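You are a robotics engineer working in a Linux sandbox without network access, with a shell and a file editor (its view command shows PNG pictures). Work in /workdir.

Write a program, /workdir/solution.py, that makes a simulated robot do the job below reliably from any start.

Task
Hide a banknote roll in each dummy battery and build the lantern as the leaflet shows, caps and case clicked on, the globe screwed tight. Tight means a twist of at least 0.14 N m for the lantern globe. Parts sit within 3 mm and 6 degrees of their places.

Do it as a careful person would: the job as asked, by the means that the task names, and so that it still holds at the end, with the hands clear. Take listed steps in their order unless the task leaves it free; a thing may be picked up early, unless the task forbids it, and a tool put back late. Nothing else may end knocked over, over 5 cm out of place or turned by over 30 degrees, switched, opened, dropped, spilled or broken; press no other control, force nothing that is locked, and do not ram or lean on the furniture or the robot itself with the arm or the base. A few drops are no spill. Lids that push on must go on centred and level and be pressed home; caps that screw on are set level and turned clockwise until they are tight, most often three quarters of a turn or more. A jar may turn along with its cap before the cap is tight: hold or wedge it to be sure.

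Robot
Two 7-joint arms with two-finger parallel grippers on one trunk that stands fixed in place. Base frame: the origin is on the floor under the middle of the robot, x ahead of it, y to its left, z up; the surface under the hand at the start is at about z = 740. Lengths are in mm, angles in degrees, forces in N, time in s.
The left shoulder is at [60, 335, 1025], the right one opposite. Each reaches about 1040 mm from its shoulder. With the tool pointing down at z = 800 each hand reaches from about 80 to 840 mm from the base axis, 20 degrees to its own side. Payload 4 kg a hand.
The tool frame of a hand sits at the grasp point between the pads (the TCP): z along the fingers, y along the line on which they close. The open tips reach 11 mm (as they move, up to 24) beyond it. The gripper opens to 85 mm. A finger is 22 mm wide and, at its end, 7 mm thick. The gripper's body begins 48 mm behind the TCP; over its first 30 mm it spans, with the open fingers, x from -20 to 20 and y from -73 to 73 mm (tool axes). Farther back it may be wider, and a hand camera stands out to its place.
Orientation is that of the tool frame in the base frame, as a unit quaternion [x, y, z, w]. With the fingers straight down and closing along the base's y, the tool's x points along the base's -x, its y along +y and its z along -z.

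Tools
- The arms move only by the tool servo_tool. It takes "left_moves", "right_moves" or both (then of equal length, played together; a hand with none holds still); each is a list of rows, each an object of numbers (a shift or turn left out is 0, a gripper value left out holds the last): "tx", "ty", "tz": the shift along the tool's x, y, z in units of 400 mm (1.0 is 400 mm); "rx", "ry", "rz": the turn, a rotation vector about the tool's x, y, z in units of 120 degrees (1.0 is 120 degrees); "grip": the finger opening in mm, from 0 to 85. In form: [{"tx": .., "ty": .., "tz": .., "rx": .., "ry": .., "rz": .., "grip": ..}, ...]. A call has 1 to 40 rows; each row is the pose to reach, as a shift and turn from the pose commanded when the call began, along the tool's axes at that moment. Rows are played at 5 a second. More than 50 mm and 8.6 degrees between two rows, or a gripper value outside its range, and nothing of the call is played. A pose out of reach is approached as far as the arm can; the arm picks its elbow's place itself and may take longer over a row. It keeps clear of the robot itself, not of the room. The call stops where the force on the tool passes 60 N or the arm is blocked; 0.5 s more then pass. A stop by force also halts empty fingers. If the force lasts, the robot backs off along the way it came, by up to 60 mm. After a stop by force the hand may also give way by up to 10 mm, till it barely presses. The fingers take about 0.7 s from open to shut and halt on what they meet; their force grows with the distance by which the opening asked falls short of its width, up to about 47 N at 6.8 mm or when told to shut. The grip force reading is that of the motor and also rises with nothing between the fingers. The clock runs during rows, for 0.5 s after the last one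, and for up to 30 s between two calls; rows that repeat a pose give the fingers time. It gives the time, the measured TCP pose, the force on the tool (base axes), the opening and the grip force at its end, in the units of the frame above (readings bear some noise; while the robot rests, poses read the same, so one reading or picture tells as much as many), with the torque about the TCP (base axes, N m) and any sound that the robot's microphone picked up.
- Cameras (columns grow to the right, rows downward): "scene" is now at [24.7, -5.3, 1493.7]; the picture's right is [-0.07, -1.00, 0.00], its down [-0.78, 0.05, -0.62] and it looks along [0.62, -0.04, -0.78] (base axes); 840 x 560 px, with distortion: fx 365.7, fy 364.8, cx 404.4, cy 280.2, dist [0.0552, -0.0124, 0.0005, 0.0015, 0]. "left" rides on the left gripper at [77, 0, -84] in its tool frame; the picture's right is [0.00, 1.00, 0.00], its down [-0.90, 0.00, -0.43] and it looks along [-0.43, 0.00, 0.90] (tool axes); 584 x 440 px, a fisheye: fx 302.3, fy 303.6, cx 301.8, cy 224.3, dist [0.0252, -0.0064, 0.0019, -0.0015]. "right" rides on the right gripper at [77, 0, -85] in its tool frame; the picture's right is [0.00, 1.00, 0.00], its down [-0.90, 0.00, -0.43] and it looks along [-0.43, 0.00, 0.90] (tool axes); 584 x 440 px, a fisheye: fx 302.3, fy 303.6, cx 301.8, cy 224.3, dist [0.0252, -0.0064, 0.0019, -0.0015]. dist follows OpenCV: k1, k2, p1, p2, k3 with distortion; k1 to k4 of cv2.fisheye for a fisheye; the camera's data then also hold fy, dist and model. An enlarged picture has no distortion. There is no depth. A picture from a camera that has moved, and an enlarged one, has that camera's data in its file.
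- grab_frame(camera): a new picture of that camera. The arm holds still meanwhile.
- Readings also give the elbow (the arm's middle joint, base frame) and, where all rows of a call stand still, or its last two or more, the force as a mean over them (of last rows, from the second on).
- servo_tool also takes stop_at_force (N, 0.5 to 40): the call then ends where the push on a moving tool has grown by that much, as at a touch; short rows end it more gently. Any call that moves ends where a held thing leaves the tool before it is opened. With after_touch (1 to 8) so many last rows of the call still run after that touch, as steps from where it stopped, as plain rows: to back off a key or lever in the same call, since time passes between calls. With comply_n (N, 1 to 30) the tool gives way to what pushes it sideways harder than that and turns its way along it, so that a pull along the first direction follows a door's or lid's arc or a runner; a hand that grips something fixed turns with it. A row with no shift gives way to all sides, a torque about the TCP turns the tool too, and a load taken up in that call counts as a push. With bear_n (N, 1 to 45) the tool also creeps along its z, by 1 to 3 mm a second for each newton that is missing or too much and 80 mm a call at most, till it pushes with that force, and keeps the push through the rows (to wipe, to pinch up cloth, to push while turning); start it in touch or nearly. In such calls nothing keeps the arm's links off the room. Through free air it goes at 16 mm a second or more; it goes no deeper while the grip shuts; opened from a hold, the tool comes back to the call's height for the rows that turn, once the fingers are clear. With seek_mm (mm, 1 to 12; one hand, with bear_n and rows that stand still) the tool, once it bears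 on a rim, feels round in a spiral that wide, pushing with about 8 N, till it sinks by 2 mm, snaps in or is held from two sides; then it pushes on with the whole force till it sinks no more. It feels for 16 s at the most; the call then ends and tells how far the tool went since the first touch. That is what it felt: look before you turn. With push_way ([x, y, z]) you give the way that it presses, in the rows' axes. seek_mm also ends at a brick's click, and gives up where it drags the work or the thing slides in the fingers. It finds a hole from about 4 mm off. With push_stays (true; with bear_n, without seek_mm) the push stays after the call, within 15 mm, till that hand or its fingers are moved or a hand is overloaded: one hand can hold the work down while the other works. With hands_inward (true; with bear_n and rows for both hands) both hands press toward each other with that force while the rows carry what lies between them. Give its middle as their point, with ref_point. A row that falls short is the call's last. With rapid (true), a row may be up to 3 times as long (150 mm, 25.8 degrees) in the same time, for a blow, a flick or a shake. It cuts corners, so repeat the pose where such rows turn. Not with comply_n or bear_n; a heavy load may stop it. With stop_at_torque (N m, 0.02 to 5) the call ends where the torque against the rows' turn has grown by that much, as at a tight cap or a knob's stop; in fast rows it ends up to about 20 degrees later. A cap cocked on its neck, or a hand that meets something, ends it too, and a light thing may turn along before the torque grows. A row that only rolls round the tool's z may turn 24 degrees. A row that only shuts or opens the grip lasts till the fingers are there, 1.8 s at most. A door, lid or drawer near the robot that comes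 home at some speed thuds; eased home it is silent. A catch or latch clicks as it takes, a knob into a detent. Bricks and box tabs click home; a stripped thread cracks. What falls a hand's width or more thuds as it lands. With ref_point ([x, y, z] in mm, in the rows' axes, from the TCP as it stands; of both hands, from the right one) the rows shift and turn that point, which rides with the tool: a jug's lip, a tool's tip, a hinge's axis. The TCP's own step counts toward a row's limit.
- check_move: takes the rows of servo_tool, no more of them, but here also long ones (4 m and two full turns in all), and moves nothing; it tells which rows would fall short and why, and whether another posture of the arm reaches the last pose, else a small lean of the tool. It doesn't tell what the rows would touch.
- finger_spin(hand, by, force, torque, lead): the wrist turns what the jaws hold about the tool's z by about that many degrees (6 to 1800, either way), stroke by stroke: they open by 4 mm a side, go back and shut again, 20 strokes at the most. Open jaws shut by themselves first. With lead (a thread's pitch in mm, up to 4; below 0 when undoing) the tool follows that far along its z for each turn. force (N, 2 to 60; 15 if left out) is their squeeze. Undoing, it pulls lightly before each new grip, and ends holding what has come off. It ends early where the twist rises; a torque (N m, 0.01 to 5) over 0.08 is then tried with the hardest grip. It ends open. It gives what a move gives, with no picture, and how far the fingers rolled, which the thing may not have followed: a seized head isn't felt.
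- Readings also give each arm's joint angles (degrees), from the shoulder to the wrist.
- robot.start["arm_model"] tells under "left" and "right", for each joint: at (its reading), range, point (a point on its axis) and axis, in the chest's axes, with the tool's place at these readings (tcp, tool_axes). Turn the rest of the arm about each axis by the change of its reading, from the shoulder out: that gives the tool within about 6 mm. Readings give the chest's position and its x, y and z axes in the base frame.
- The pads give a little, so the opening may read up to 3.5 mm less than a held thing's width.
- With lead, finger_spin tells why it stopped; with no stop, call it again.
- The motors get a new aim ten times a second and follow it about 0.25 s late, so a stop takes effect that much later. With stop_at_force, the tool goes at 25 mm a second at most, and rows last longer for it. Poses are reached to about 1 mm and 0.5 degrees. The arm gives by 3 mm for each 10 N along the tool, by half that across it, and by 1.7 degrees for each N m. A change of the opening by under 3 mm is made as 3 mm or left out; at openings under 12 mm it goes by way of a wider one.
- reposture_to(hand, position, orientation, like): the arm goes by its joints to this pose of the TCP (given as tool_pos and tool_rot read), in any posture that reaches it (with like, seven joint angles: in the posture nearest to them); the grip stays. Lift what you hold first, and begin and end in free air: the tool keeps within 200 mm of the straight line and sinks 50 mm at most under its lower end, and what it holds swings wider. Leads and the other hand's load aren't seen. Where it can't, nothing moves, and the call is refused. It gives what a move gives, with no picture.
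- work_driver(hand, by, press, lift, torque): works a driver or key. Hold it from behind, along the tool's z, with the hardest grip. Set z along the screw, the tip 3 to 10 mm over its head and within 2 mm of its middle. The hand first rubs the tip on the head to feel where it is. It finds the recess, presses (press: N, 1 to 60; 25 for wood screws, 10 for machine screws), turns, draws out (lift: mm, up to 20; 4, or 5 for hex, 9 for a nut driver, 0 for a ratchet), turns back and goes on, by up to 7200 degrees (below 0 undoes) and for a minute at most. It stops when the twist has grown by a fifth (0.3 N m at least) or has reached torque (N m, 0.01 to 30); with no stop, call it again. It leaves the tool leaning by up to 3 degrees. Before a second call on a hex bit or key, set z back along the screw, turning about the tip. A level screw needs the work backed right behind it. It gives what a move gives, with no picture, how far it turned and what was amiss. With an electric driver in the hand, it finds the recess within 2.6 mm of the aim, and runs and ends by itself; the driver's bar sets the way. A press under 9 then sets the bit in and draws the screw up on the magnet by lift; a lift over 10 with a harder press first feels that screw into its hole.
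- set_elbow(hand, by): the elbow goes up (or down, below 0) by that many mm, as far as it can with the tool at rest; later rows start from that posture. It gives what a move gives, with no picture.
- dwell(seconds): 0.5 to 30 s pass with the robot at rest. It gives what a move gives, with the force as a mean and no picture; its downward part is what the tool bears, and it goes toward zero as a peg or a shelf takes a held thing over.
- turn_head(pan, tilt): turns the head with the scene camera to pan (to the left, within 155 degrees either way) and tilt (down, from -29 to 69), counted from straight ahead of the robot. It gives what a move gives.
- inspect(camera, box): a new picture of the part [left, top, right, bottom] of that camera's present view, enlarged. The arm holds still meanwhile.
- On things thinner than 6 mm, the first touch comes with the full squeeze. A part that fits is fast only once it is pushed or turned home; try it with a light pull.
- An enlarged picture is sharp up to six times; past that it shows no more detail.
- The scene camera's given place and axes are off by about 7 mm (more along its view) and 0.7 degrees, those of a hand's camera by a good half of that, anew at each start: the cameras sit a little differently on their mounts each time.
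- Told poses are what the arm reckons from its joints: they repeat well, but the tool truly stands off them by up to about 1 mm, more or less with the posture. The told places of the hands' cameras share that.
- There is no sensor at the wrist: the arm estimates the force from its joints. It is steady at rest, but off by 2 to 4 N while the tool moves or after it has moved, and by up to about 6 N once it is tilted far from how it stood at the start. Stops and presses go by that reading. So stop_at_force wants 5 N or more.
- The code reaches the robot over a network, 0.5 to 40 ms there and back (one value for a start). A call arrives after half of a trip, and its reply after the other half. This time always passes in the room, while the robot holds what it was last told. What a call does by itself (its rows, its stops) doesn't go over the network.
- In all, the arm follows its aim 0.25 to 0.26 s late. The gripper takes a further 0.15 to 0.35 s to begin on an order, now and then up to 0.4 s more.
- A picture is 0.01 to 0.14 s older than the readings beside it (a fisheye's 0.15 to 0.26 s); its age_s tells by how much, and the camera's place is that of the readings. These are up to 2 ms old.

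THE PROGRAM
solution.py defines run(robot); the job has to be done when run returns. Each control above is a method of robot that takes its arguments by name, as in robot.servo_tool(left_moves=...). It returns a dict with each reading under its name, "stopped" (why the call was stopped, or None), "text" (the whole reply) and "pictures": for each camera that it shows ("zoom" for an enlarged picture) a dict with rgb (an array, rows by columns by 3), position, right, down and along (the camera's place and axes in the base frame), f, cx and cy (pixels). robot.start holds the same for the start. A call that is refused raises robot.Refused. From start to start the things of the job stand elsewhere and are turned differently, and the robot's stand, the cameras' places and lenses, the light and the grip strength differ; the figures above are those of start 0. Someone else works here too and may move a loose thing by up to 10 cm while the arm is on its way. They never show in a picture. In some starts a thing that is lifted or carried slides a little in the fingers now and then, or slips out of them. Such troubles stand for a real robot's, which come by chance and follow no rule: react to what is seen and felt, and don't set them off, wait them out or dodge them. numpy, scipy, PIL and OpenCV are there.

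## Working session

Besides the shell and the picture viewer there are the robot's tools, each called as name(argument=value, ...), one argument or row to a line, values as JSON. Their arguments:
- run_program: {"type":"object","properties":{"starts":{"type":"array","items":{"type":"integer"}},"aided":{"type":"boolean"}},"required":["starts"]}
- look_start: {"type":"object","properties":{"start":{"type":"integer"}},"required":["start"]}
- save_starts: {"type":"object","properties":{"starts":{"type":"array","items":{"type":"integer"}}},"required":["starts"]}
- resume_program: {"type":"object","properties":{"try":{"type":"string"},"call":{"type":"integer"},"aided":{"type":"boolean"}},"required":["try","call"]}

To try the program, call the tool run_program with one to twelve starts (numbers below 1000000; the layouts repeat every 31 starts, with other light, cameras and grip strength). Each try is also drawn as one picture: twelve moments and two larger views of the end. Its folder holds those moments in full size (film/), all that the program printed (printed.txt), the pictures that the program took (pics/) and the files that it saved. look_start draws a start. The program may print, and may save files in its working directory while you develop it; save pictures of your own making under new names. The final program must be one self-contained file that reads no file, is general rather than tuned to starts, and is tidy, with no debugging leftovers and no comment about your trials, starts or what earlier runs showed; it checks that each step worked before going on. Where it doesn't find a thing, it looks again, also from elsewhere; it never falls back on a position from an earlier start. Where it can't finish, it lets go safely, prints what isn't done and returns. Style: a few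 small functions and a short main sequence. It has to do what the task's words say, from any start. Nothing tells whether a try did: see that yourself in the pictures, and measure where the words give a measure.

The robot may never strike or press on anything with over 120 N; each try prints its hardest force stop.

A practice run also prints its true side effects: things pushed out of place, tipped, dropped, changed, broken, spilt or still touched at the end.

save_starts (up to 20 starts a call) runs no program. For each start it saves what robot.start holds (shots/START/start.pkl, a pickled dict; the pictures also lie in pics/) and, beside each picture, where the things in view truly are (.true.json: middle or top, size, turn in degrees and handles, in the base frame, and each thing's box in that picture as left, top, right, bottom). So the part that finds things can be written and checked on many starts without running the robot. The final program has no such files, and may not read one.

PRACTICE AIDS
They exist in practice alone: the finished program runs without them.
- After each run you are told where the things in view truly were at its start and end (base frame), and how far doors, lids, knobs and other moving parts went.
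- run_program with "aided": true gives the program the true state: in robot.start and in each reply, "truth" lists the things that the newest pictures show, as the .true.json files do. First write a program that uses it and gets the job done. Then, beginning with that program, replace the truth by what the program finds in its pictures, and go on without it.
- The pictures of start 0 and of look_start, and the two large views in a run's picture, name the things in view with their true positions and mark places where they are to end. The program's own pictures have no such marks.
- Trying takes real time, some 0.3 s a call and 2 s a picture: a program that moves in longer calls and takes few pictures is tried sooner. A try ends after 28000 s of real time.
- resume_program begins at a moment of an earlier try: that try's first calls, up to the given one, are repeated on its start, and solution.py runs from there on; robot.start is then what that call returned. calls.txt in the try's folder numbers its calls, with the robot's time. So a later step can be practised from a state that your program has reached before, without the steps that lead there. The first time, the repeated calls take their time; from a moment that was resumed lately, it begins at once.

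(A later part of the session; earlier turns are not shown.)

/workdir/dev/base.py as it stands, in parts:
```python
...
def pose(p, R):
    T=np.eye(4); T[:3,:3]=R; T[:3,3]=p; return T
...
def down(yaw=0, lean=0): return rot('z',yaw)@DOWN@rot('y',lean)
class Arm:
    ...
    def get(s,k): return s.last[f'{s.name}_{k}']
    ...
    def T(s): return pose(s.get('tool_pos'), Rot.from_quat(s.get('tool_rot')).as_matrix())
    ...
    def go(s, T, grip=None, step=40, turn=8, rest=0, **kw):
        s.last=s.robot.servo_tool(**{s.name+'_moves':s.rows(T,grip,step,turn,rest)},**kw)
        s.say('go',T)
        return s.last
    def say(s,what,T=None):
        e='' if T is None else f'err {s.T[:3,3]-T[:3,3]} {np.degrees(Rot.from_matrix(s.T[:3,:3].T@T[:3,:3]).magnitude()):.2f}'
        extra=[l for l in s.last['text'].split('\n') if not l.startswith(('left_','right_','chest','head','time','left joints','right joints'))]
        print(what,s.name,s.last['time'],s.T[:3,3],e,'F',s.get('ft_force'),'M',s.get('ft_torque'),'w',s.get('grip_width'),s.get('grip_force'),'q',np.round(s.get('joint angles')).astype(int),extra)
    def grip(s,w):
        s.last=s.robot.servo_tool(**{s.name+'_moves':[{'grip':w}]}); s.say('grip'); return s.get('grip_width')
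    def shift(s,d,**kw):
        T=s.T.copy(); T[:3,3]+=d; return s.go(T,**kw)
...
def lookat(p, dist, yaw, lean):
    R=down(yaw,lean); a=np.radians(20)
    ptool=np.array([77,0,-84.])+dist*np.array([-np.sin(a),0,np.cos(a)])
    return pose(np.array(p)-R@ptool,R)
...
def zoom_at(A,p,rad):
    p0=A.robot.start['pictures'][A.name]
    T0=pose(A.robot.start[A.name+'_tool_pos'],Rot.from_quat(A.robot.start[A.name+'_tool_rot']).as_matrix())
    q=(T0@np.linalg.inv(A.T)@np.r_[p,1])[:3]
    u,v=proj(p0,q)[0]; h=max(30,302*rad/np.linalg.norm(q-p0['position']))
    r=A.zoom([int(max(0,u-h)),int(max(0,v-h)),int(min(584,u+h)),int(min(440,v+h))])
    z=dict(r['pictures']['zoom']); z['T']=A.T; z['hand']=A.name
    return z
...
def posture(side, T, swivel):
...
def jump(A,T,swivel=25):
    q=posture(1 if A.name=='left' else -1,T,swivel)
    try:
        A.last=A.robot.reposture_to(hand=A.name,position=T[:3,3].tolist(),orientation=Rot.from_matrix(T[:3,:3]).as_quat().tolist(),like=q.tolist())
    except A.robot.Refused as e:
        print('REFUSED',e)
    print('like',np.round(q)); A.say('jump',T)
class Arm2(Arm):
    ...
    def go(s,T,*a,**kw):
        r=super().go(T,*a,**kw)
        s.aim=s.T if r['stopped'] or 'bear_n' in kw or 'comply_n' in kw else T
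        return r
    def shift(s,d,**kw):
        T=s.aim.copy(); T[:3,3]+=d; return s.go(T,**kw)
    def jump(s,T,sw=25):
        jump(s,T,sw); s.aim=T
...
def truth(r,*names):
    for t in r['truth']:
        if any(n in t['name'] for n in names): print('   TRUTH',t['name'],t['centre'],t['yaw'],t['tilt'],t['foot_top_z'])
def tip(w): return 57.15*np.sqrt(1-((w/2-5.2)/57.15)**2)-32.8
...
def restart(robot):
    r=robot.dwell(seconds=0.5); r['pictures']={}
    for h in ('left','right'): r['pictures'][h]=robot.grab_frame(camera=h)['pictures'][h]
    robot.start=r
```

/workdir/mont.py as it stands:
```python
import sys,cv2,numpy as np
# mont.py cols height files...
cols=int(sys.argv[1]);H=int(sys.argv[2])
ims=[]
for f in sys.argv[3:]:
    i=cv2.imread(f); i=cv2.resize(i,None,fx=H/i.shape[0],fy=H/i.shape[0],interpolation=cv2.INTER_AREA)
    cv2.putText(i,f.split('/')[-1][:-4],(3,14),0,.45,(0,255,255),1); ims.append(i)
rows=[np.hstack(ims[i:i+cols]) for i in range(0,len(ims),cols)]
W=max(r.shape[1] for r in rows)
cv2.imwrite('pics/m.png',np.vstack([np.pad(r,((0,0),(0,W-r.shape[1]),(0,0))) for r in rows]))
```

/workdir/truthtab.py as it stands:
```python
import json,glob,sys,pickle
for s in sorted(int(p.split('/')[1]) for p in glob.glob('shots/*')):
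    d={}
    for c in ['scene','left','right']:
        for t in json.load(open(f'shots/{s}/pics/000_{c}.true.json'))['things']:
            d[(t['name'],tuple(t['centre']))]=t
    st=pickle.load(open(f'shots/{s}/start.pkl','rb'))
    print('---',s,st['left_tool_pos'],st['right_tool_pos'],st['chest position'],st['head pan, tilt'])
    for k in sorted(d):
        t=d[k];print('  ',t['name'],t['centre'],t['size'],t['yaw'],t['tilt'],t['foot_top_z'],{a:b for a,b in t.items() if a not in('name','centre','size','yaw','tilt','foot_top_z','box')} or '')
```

View /workdir/pics/m.png

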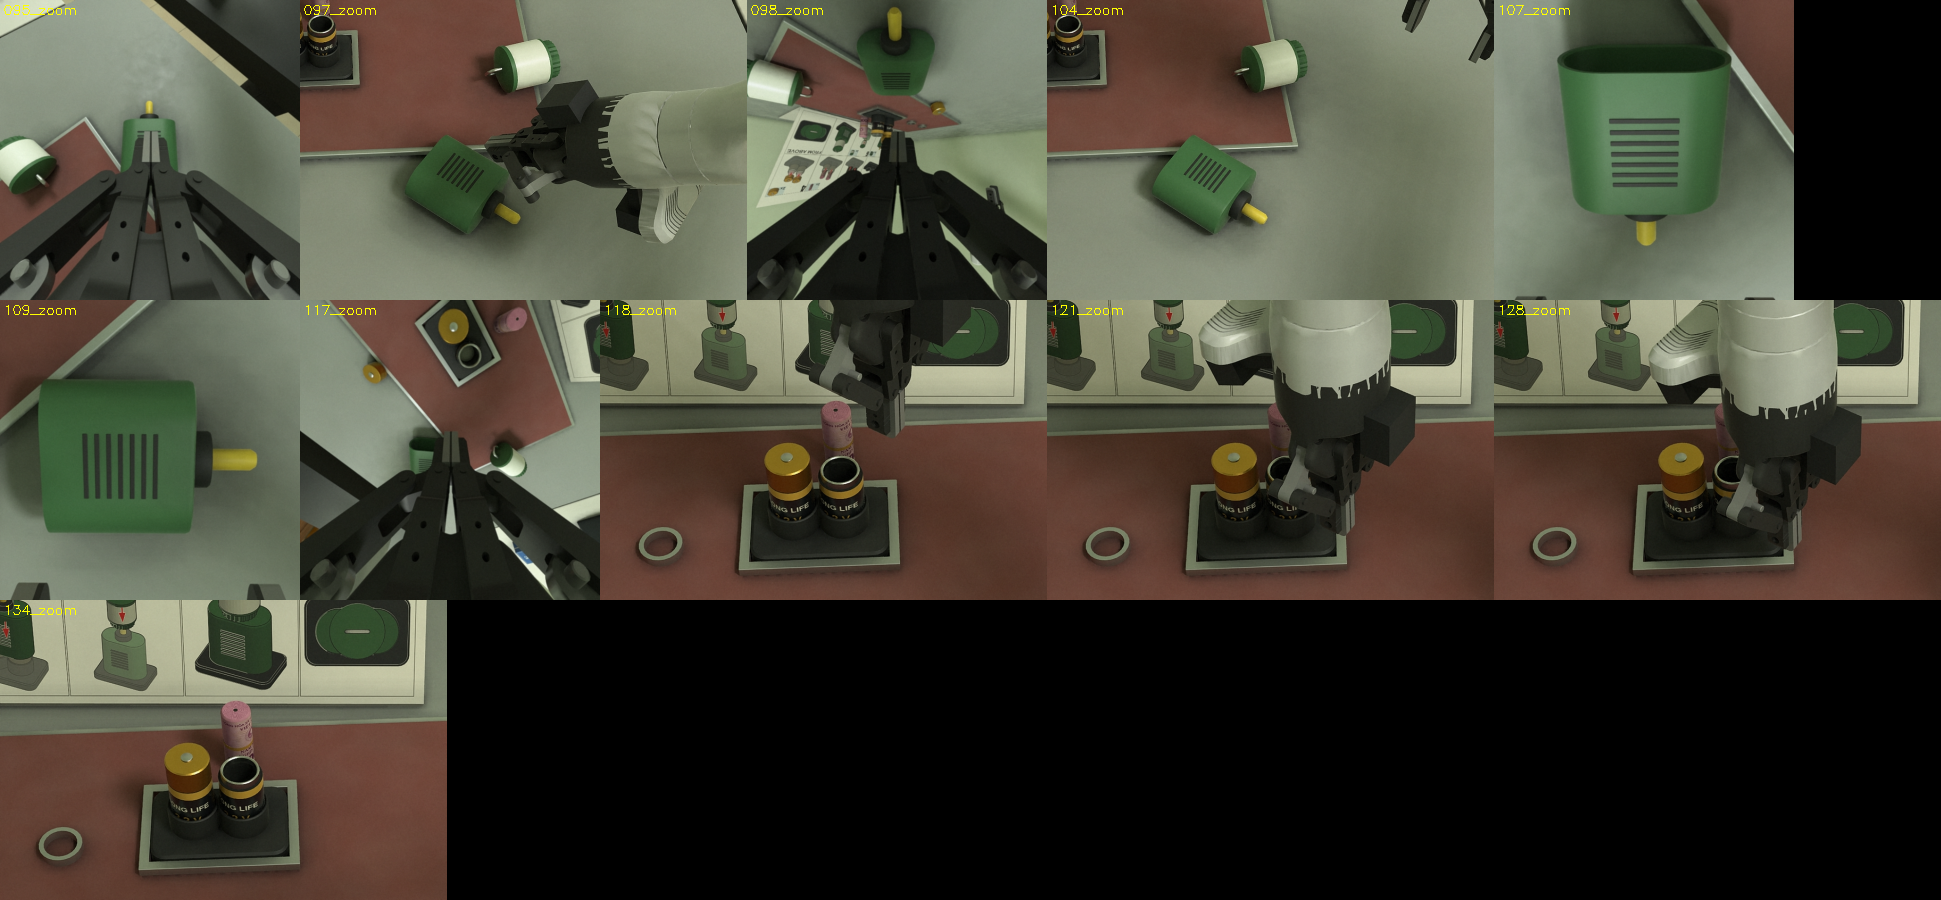

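```bash
cd /workdir; cat dev/base.py > solution.py; cat >> solution.py <<'EOF'
def run(robot):
    restart(robot)
    L=Arm(robot,'left'); R=Arm(robot,'right'); D=[]
    def shot(A,tag,p,rad=50):
        z=zoom_at(A,p,rad); z['tag']=tag; D.append(z); pickle.dump(D,open('D.pkl','wb'))
    def sc(*n,box=[320,200,420,290]):
        r=robot.inspect(camera='scene',box=box); truth(r,*n)
        return [t for t in r['truth'] if n[0] in t['name']]
    R.shift([0,0,50])
    a=np.radians(-130); ax=np.array([np.cos(a),np.sin(a),0])
    C=np.array([453,-123,763.5]); neck=C+(80-58)*ax
    print(R.get('joint angles'))
    sg=-1 if R.get('joint angles')[6]>0 else 1
    rows=[dict(rz=float(Rot.from_euler('z',-sg*8*i,degrees=True).as_rotvec(degrees=True)[2]/120)) for i in range(1,28)]
    print(robot.check_move(right_moves=rows[2::3])['text'])
    try: R.last=robot.servo_tool(right_moves=rows); print(R.get('joint angles'))
    except robot.Refused as e: print(e)
    jump(R,pose([450,-300,1000],down(200)))
    O=down(230,45)
    G=pose(neck+ax*2+[0,0,2]-O@[11,0,tip(32)],O)
    P=G.copy(); P[:3,3]-=O[:,2]*70
    R.go(P,grip=50); R.go(G,stop_at_force=8); R.grip(0)
    R.shift([0,0,100]); shot(R,'case',R.T[:3,3],80)
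    R.go(pose([430,-150,890],down(300,0)))
    R.go(pose([430,-150,880],down(330,-45))); sc('case',box=[400,240,540,380]); shot(R,'case',R.T[:3,3],80)
    print(R.get('joint angles'))
    R.shift([0,0,-60],stop_at_force=6); R.grip(50); R.shift([0,0,100])
    jump(R,pose([450,-300,1000],down(200)))
    t=sc('case',box=[400,240,540,380])[0]
    if t['tilt']>5: return
    c=np.array(t['centre']); y=(t['yaw']-120)%180+120
    R.go(lookat(c,280,330,-15)); shot(R,'caseup',c,80)
    R.go(lookat(c,280,240,10)); shot(R,'caseup',c,80)
    R.go(lookat(c,280,150,-10)); shot(R,'caseup',c,80)
    R.go(pose([c[0],c[1],900],down(y)),grip=70)
    R.go(pose([c[0],c[1],740+55+21.3],down(y)),stop_at_force=8); R.grip(0)
    R.shift([0,0,105])
    R.go(pose([560,-50,921],down(210)))
    R.go(pose([645,42,912],down(270)))
    R.last=robot.set_elbow(hand='right',by=200); R.say('jump')
    R.go(pose([658,50,912],down(270)));R.say('jump')
    shot(R,'caseheld',R.T[:3,3],80); sc('case')
EOF
```

```text
(no output)
```

resume_program(
  try="runs/008_start0",
  call=66,
  aided=true,
)

```text
start 0: the program ran to its end; ended at 150 s after 21 calls; force stops 0; side effects: none; picture: runs/010_start0/film.png
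truly, at the start (base frame, mm): dummy battery middle [608.0, -81.0, 777.0], turned 168.0 degrees; pink banknote roll middle [727.0, 34.0, 780.0], turned -28.0 degrees; dummy battery middle [730.0, 96.0, 777.0], turned -22.0 degrees; pink banknote roll middle [723.0, 194.0, 780.0], turned 87.0 degrees; battery cap middle [503.0, 94.0, 755.0], turned 64.0 degrees; battery cap middle [721.0, 299.0, 759.0], turned 12.0 degrees; lantern case middle [743.0, -64.0, 771.0], turned 143.0 degrees; lantern globe middle [629.0, -200.0, 776.0], turned -76.0 degrees; lantern foot middle [658.0, 50.0, 765.0], turned -90.0 degrees; red parts board middle [648.0, 50.0, 748.0], turned -90.0 degrees
truly, at the end (base frame, mm): dummy battery middle [658.0, 69.0, 789.0], turned 166.0 degrees; pink banknote roll middle [727.0, 34.0, 780.0], turned -28.0 degrees; dummy battery middle [658.0, 31.0, 789.0], turned -19.0 degrees; battery cap middle [503.0, 94.0, 755.0], turned 64.0 degrees; battery cap middle [658.0, 69.0, 823.0], turned 11.0 degrees; lantern case middle [453.0, -123.0, 764.0], turned -40.0 degrees; lantern globe middle [616.0, -203.0, 776.0], turned -162.0 degrees; lantern foot middle [657.0, 50.0, 765.0], turned -90.0 degrees; red parts board middle [648.0, 50.0, 748.0], turned -90.0 degrees
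go r 121.9 [ 429.3 -150.4  932. ] err [-0.3 -0.4  0.5] F [0.8, 0.9, -0.8]  w 50.4  
[34.5, 30.3, 7.5, 89.8, 1.9, 74.1, -158.1]
right hand would fall short: row 8, 9 (row 8: joint 6, 7 at its end (1 is at the shoulder); short by 2.0 mm and 86.0 degrees; another posture of the arm reaches the last pose)
[1.5, 39.3, -48.0, 88.3, 29.4, 81.4, 30.7]
like [-40.  23. -62.  99.  21.  71.  -7.]
jump r 130.5 [ 450.3 -300.2 1000.3] err [ 0.3 -0.2  0.3] F [-0.5, 0.2, 0.9]  w 50.0 [-37  24 -58  98  21  70  -6] 
go r 132.7 [ 402.5 -219.9  861.1] err [ 12.34 -22.01  37.39] F [-1.6, -1.9, 0.3]  w 50.0  ['right hand out of reach, approached as far as the arm can: row 6 (row 6: joint 4 at its end (1 is at the shoulder); short by 15.0 mm and 4.0 degrees)']
go r 134.1 [ 403.6 -217.7  859.7] err [-18.37 -57.72  85.49] F [-0.8, -2.1, -0.2]  w 50.0  ['right hand out of reach, approached as far as the arm can: row 1 (row 1: joint 4 at its end (1 is at the shoulder); short by 33.0 mm and 4.0 degrees)']
grip r 135.6 [ 403.6 -217.7  859.7]  F [-0.7, -2.2, -0.2] [-0.74, -2.16, -0.25] w 0.0  
go r 136.8 [ 402.7 -218.8  959.1] err [-0.9 -1.1 -0.6] F [0.0, -0.5, 0.0]  w 0.0  
go r 139.5 [ 430.3 -149.1  889.7] err [ 0.3  0.9 -0.3] F [-0.9, -1.4, 0.1]  w 0.0  
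go r 141.4 [ 430.6 -149.7  880.9] err [0.6 0.3 0.9] F [0.8, 1.3, 0.6]  w 0.0  
   TRUTH lantern case [453.0, -123.0, 764.0] -40.0 90 [740.0, 787.0]
[26.2, 39.9, -44.9, 124.5, 80.0, 74.9, 24.0]
go r 144.4 [ 430.4 -149.8  820.7] err [-0.2 -0.1 -0.2] F [-0.4, -0.5, -0.3]  w 0.0  
grip r 145.7 [ 430.5 -150.1  820.6]  F [-1.0, -0.2, -0.2] [-1.07, -0.37, -0.18] w 50.0  
go r 146.8 [ 430.6 -150.2  920.8] err [ 0.1 -0.1  0.2] F [-0.3, 1.2, -1.0]  w 50.0  
like [-40.  23. -62.  99.  21.  71.  -7.]
jump r 150.2 [ 450.  -300.3  999.9] err [ 0.  -0.3 -0.1] F [-0.6, 1.7, 0.2]  w 50.0 [-37  24 -58  98  21  70  -6] 
   TRUTH lantern case [453.0, -123.0, 764.0] -40.0 90 [740.0, 787.0]
```

```bash
cd /workdir; d=$(ls -d runs/* | tail -1); echo $d; head -12 $d/printed.txt | cut -c1-320;  python3 mont.py 5 300 $(ls $d/pics/*zoom.png | tail -n 9); cat $d/calls.txt | tail -22 | tr '\n' ';'
```

```text
runs/010_start0
go r 121.9 [ 429.3 -150.4  932. ] err [-0.3 -0.4  0.5] F [0.8, 0.9, -0.8]  w 50.4  
[34.5, 30.3, 7.5, 89.8, 1.9, 74.1, -158.1]
right hand would fall short: row 8, 9 (row 8: joint 6, 7 at its end (1 is at the shoulder); short by 2.0 mm and 86.0 degrees; another posture of the arm reaches the last pose)
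[1.5, 39.3, -48.0, 88.3, 29.4, 81.4, 30.7]
like [-40.  23. -62.  99.  21.  71.  -7.]
jump r 130.5 [ 450.3 -300.2 1000.3] err [ 0.3 -0.2  0.3] F [-0.5, 0.2, 0.9]  w 50.0 [-37  24 -58  98  21  70  -6] 
go r 132.7 [ 402.5 -219.9  861.1] err [ 12.34 -22.01  37.39] F [-1.6, -1.9, 0.3]  w 50.0  ['right hand out of reach, approached as far as the arm can: row 6 (row 6: joint 4 at its end (1 is at the shoulder); short by 15.0 mm and 4.0 degrees)']
go r 134.1 [ 403.6 -217.7  859.7] err [-18.37 -57.72  85.49] F [-0.8, -2.1, -0.2]  w 50.0  ['right hand out of reach, approached as far as the arm can: row 1 (row 1: joint 4 at its end (1 is at the shoulder); short by 33.0 mm and 4.0 degrees)']
grip r 135.6 [ 403.6 -217.7  859.7]  F [-0.7, -2.2, -0.2] [-0.74, -2.16, -0.25] w 0.0  
go r 136.8 [ 402.7 -218.8  959.1] err [-0.9 -1.1 -0.6] F [0.0, -0.5, 0.0]  w 0.0  
go r 139.5 [ 430.3 -149.1  889.7] err [ 0.3  0.9 -0.3] F [-0.9, -1.4, 0.1]  w 0.0  
go r 141.4 [ 430.6 -149.7  880.9] err [0.6 0.3 0.9] F [0.8, 1.3, 0.6]  w 0.0  
66 120.0 s inspect;67 121.0 s dwell;68 121.0 s grab_frame;69 121.0 s grab_frame;70 121.9 s servo_tool;71 121.9 s check_move;72 128.0 s servo_tool;73 130.5 s reposture_to;74 132.7 s servo_tool;75 134.1 s servo_tool;76 135.6 s servo_tool;77 136.8 s servo_tool;78 136.8 s inspect;79 139.5 s servo_tool;80 141.4 s servo_tool;81 141.4 s inspect;82 141.4 s inspect;83 144.4 s servo_tool;84 145.7 s servo_tool;85 146.8 s servo_tool;86 150.2 s reposture_to;87 150.2 s inspect;
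```

View /workdir/pics/m.png

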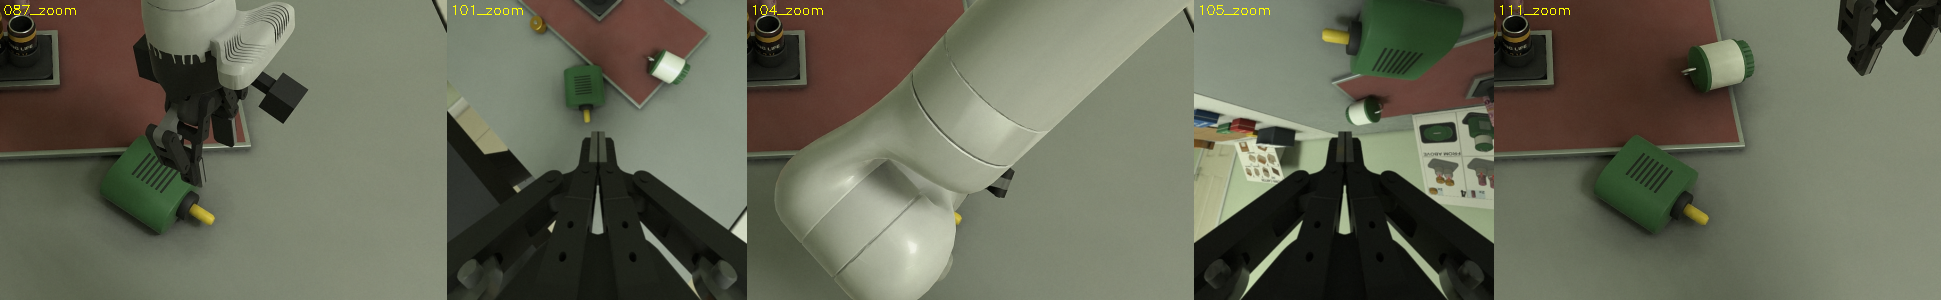

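```bash
cd /workdir
cat > dev/col.py <<'EOF'
import pickle,json,numpy as np,cv2
from scipy.spatial.transform import Rotation as Rot
def project(pic,P):
    c=(np.atleast_2d(P)-pic['position'])@np.array([pic['right'],pic['down'],pic['along']]).T
    K=np.array([[pic['f'],0,pic['cx']],[0,pic['fy'],pic['cy']],[0,0,1]]);z=np.zeros(3)
    f=cv2.fisheye.projectPoints if pic['model']=='fisheye' else cv2.projectPoints
    return f(c[:,None].astype(float),z,z,K,np.array(pic['dist'],float))[0][:,0]
rows={}
for s in range(20):
    st=pickle.load(open(f'shots/{s}/start.pkl','rb'))
    for cam in ('scene','left','right'):
        pic=st['pictures'][cam]; im=pic['rgb'].astype(float)
        th=json.load(open(f'shots/{s}/pics/000_{cam}.true.json'))['things']
        def at(P):
            u=np.round(project(pic,np.array(P))).astype(int); u=u[(u>=0).all(1)&(u<im.shape[1::-1]).all(1)]
            return np.median(im[u[:,1],u[:,0]],0) if len(u) else None
        out={}
        rng=np.random.default_rng(0)
        out['table']=at(np.c_[rng.uniform(330,440,99),rng.uniform(-200,200,99),np.full(99,740)])
        for t in th:
            c=np.array(t['centre']);a=np.linspace(0,6.28,20);ring=np.c_[np.cos(a),np.sin(a),0*a]
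            if 'board' in t['name']: out['board']=at(c+np.c_[rng.uniform(-120,30,99),rng.uniform(-250,250,99),np.zeros(99)])
            if 'cap' in t['name']: out['cap']=at(c+ring*10+[0,0,9])
            if 'roll' in t['name']: out['roll']=at(c+ring*5+[0,0,15])
            if 'case' in t['name']: out['case']=at(c+ring*25)
            if 'globe' in t['name']: out['white']=at(c+ring*8)
            if 'foot' in t['name']: out['foot']=at(c+ring*25)
        for k,v in out.items():
            if v is not None: rows.setdefault(k,[]).append(np.r_[v,np.log(v[0]/v[1]),np.log((v[2]+1)/v[1])])
np.set_printoptions(precision=2,suppress=True,linewidth=150)
for k,v in rows.items():
    print(k,len(v)); print(np.percentile(v,[0,10,50,90,100],axis=0).T.round(2).tolist())
EOF
python3 dev/col.py; python3 mont.py 5 280 $(for s in 1 3 5 8 11 14 16 17 18 19; do echo shots/$s/pics/000_right.png; done)
```

```text
table 60
[[96.0, 104.0, 126.0, 149.2, 175.0], [103.0, 110.9, 135.0, 158.0, 189.0], [83.0, 92.0, 114.0, 133.1, 160.0], [-0.12, -0.09, -0.06, -0.02, 0.0], [-0.21, -0.19, -0.16, -0.13, -0.11]]
roll 60
[[25.0, 56.2, 122.75, 160.7, 195.0], [27.0, 47.0, 87.0, 116.6, 147.0], [21.0, 39.25, 87.0, 114.3, 142.0], [-0.12, 0.05, 0.31, 0.41, 0.52], [-0.25, -0.17, -0.05, 0.05, 0.12]]
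cap 59
[[56.5, 87.0, 120.0, 146.2, 238.0], [38.0, 66.8, 99.0, 130.7, 237.0], [8.0, 25.4, 36.5, 68.2, 170.0], [-0.04, 0.02, 0.19, 0.3, 0.43], [-1.58, -1.23, -0.97, -0.33, -0.22]]
case 60
[[34.0, 43.5, 59.25, 69.55, 80.5], [37.0, 66.85, 88.0, 106.05, 124.0], [25.0, 38.0, 54.25, 62.8, 74.5], [-0.52, -0.47, -0.42, -0.34, -0.08], [-0.62, -0.54, -0.49, -0.44, -0.12]]
white 60
[[33.0, 49.9, 169.5, 230.5, 253.5], [47.0, 79.1, 177.75, 239.55, 255.0], [22.0, 44.3, 152.5, 205.9, 229.0], [-0.57, -0.46, -0.05, -0.01, 0.01], [-0.71, -0.58, -0.19, -0.12, -0.08]]
foot 60
[[13.0, 15.4, 21.75, 29.05, 44.5], [13.5, 16.5, 23.5, 31.05, 46.5], [10.0, 12.95, 17.5, 25.0, 37.0], [-0.18, -0.13, -0.07, -0.02, 0.02], [-0.31, -0.26, -0.2, -0.13, -0.09]]
board 60
[[66.0, 76.7, 91.0, 111.0, 121.0], [50.0, 53.8, 62.0, 74.1, 88.0], [38.0, 41.0, 50.25, 61.0, 69.0], [0.2, 0.3, 0.38, 0.43, 0.46], [-0.3, -0.25, -0.21, -0.18, -0.16]]
```

View /workdir/pics/m.png

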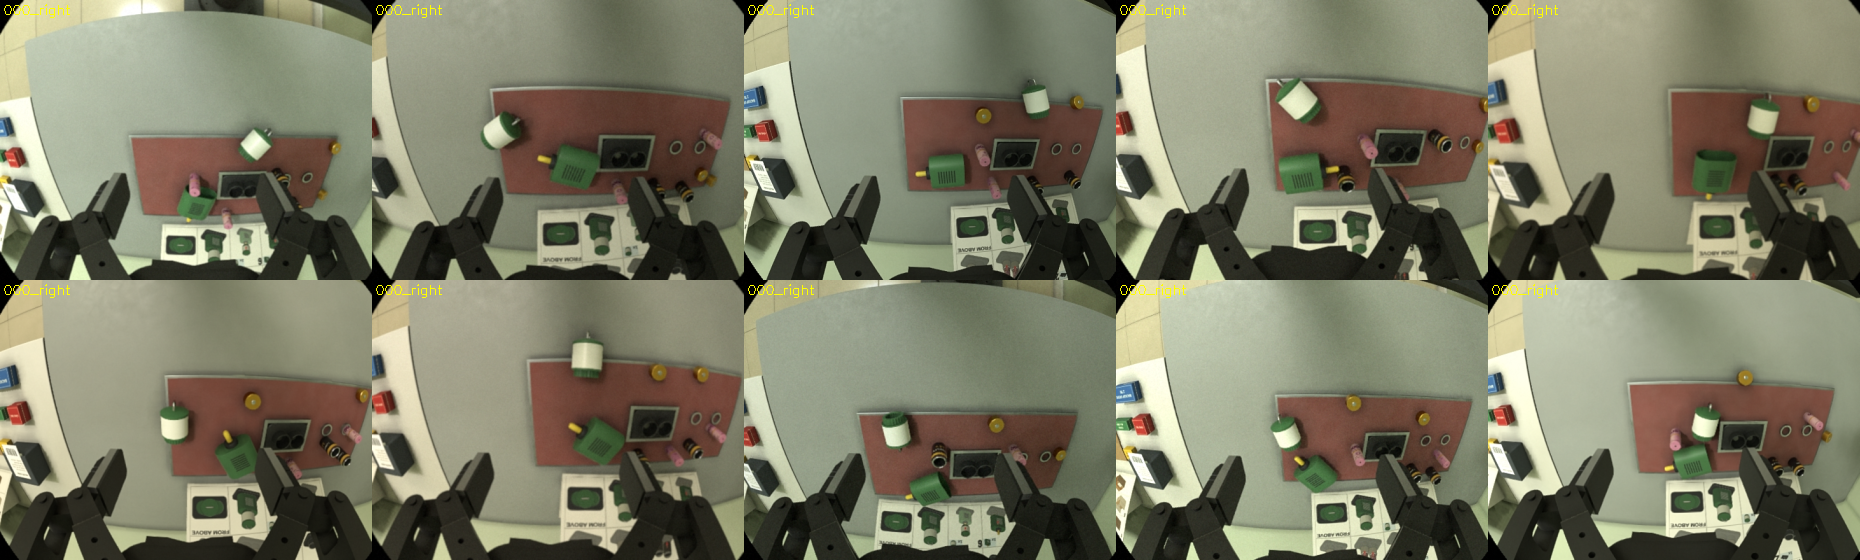

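```bash
cd /workdir; mkdir -p src; cat > src/1_geometry.py <<'EOF'
"""Builds the lantern of the leaflet: batteries, banknote rolls, caps, case, globe.

Lengths are in mm, angles in degrees, poses are 4x4 matrices. A part's frame has its origin in the middle of its
underside and z along its axis. The frame of the bench lies on the jig that holds the lantern's foot.
"""
from dataclasses import dataclass
from functools import cached_property, lru_cache
from itertools import product

import cv2
import numpy as np
from numpy.linalg import inv, norm
from scipy.optimize import least_squares, minimize
from scipy.spatial.transform import Rotation


class Setback(Exception):
    """A step did not work."""


# ---------------------------------------------------------------- poses

def shift(x=0, y=0, z=0):
    pose = np.eye(4)
    pose[:3, 3] = x, y, z
    return pose


def turn(x=0, y=0, z=0):
    """The pose that turns by a rotation vector."""
    pose = np.eye(4)
    pose[:3, :3] = cv2.Rodrigues(np.radians([x, y, z]))[0]
    return pose


def rotvec(pose):
    return Rotation.from_matrix(pose[:3, :3]).as_rotvec(degrees=True)


def placed(point, pose):
    """The orientation of pose, at point."""
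    return shift(*(point - pose[:3, 3])) @ pose


def apply(pose, points):
    return np.asarray(points) @ pose[:3, :3].T + pose[:3, 3]


def unit(vector):
    return vector / norm(vector)


def tilt(pose):
    return np.degrees(np.arccos(np.clip(pose[2, 2], -1, 1)))


def heading(pose):
    """The turn about the vertical that takes the base's y to the pose's y."""
    return np.degrees(np.arctan2(-pose[0, 1], pose[1, 1]))


def downward(yaw, lean=0):
    return turn(z=yaw) @ turn(y=180 + lean)


UP = np.array([0.0, 0.0, 1.0])


EOF
cat > src/3_arm.py <<'EOF'
# ---------------------------------------------------------------- arms

class Arm:
    UPPER_ARM, FOREARM, HAND = 420.8, 314.4, 309.5

    def __init__(self, robot, name):
        self.robot, self.name, self.reply = robot, name, robot.start
        self.side = 1 if name == "left" else -1
        self.middle_yaw = 180 - 35 * self.side
        self.home = shift(430, 400 * self.side, 1000) @ downward(self.middle_yaw)

    def reading(self, name):
        return self.reply[f"{self.name}_{name}"]

    @property
    def pose(self):
        return shift(*self.reading("tool_pos")) @ turn(*Rotation.from_quat(self.reading("tool_rot")).as_rotvec(True))

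    def yaw(self, pose):
        """The heading of a tool pose, counted within the wrist's range."""
        return (heading(pose) - self.middle_yaw + 180) % 360 - 180 + self.middle_yaw

    def posture(self, pose):
        """Joint angles that reach pose with the elbow up and a little outward; None if it is out of reach."""
        wrist = apply(pose, [0, 0, -self.HAND]) - [60, 330 * self.side, 1025]
        span, way = norm(wrist), unit(wrist)
        if not 275 < span < 726:
            return None
        above = unit(UP - way * way[2])
        along = (self.UPPER_ARM ** 2 - self.FOREARM ** 2 + span ** 2) / (2 * span * self.UPPER_ARM)
        upper = along * way + np.sqrt(1 - along ** 2) * unit(above + 0.45 * self.side * np.cross(above, way))
        hinge = unit(np.cross(upper, way))
        shoulder = np.c_[np.cross(hinge, upper), hinge, upper]
        elbow = np.degrees(np.arccos(upper @ unit(wrist - self.UPPER_ARM * upper)))
        hand = (shoulder @ turn(y=elbow)[:3, :3]).T @ (pose @ turn(z=180))[:3, :3]
        first, last = Rotation.from_matrix([shoulder, hand]).as_euler("ZYZ", degrees=True)
        return np.r_[first, elbow, last] * [-self.side, 1, self.side, 1, self.side, 1, self.side]

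    def strain(self, pose):
        """About 0 for an easy pose, 1 or more near the joints' ends, infinite beyond them."""
        joints = self.posture(pose)
        if joints is None:
            return np.inf
        used = np.abs(np.r_[joints[3:], self.yaw(pose)] - [75, 0, 62, 0, self.middle_yaw]) / [68, 140, 52, 160, 150]
        return np.inf if used.max() > 1 else np.sum(used ** 4)

    def line(self, start, end, step=40):
        """Poses from start to end, each within one row of the last, turning the way that the wrist can."""
        swing = self.yaw(end) - self.yaw(start)
        rest = rotvec(inv(turn(z=swing) @ start) @ end)
        way = end[:3, 3] - start[:3, 3]
        count = int(max(norm(way) / step, norm(swing * start[2, :3] + rest) / 7, np.hypot(swing, norm(rest)) / 7)) + 1
        return [placed(start[:3, 3] + t * way, turn(z=t * swing) @ start @ turn(*t * rest))
                for t in np.arange(1, count + 1) / count]

    def rows(self, poses):
        rows, last, back = [], np.zeros(3), inv(self.pose)
        for pose in poses:
            step = back @ pose
            angle = rotvec(step)
            last = angle - 360 * unit(angle) if norm(angle - last) > 180 else angle
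            rows.append(dict(zip(("tx", "ty", "tz", "rx", "ry", "rz"), np.r_[step[:3, 3] / 400, last / 120].tolist())))
        return {f"{self.name}_moves": rows}

    def can_follow(self, poses):
        every = len(poses) // 40 + 1
        return "fall short" not in self.robot.check_move(**self.rows(poses[::-every][::-1]))["text"]

    def follow(self, poses, **options):
        """Plays the poses; False if the robot stopped on the way."""
        for first in range(0, len(poses), 40):
            self.reply = self.robot.servo_tool(**self.rows(poses[first:first + 40]), **options)
            if self.reply["stopped"]:
                return False
        return True

    def move(self, pose, step=40, **options):
        return self.follow(self.line(self.pose, pose, step), **options)

    def reposture(self, pose):
        joints = self.posture(pose)
        if joints is None:
            raise Setback("a pose is out of reach")
        self.reply = self.robot.reposture_to(hand=self.name, position=pose[:3, 3].tolist(), like=joints.tolist(),
                                             orientation=Rotation.from_matrix(pose[:3, :3]).as_quat().tolist())

    def grip(self, opening):
        self.reply = self.robot.servo_tool(**{f"{self.name}_moves": [{"grip": opening}]})


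EOF
cat > dev/collect.py <<'EOF'
import pickle
def told(p):
    T=np.eye(4); T[:3]=np.array([p[k] for k in('right','down','along','position')]).T; return T
def zoom(robot,name,campose,point,radius):
    L=robot.start['pictures'][name]; h,w=L['rgb'].shape[:2]
    c=apply(inv(campose),point)+radius*np.array([[-1,-1,0],[1,1,0],[-1,1,0],[1,-1,0],[0,1,0],[1,0,0],[0,-1,0],[-1,0,0]])
    u=c[:,:2]/c[:,2:]
    if L['model']=='fisheye':
        r=norm(u,axis=1,keepdims=True); u=u*np.arctan(r)/r
    u=np.clip(u*L['f']+[L['cx'],L['cy']],0,[w,h])
    r=robot.inspect(camera=name,box=np.r_[u.min(0),u.max(0)].round().tolist())
    z=dict(r['pictures']['zoom']); z['truth']=r['truth']; z['cam']=name; return z
def run(robot):
    arms=[Arm(robot,n) for n in('left','right')]
    mount={a.name:inv(a.pose)@told(robot.start['pictures'][a.name]) for a in arms}
    D=[]
    for a in arms:
        a.move(a.home); a.reposture(a.home)
    robot.turn_head(pan=0,tilt=55)
    r=robot.grab_frame(camera='scene'); S=told(r['pictures']['scene'])
    th=r['truth']; foot=np.array([t for t in th if 'foot' in t['name']][0]['centre'])
    D.append(dict(zoom(robot,'scene',S,[530,0,740],np.array([600,300,0])),tag='wide'))
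    D.append(dict(zoom(robot,'scene',S,foot-[40,0,0],np.array([370,200,0])),tag='board'))
    D.append(dict(zoom(robot,'scene',S,foot,100),tag='jig'))
    def go(a,T):
        p=a.line(a.pose,T)
        if a.can_follow(p): a.follow(p+[T])
        else: print('reposture'); a.reposture(T)
        print(a.name,np.round(a.pose[:3,3]-T[:3,3],1),np.round(a.reading('joint angles')),np.round(a.posture(T)))
    def look(a,p,yaw,lean,side,rad,tag):
        T=shift(*p)@downward(yaw,lean)@shift(-45,side,-135)
        go(a,T); D.append(dict(zoom(robot,a.name,a.pose@mount[a.name],p,rad),tag=tag,at=p))
    for a in arms:
        for y,l in ((-80,0),(0,25),(90,0)):
            look(a,foot-[0,0,9],a.middle_yaw+y*a.side,l,0,0+90,'jig') if a.strain(shift(*foot)@downward(a.middle_yaw+y*a.side,l)@shift(-45,0,-126))<9 else print('no cal view',a.name,y)
        for t in sorted(th,key=lambda t:abs(t['centre'][1])):
            p=np.array(t['centre'])
            if (p[1]>0)==(a.side>0) and t['name'].split()[-1] in('battery','cap','roll','case','globe'):
                k=t['name'].split()[-1]
                yaw=min(range(0,360,30),key=lambda y:sum(a.strain(shift(*p)@downward(y)@shift(-45,s,-135)) for s in(-55,55)))
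                for s in(-55,55): look(a,p,yaw,0,s,{'case':90,'globe':70,'cap':40}.get(k,50),k)
        go(a,a.home)
    for z in D: z['rgb']=cv2.imencode('.png',z['rgb'])[1]
    pickle.dump((robot.start['pictures'],th,D),open('D.pkl','wb'))
EOF
cat src/1_geometry.py src/3_arm.py dev/collect.py > solution.py
```

```text
(no output)
```

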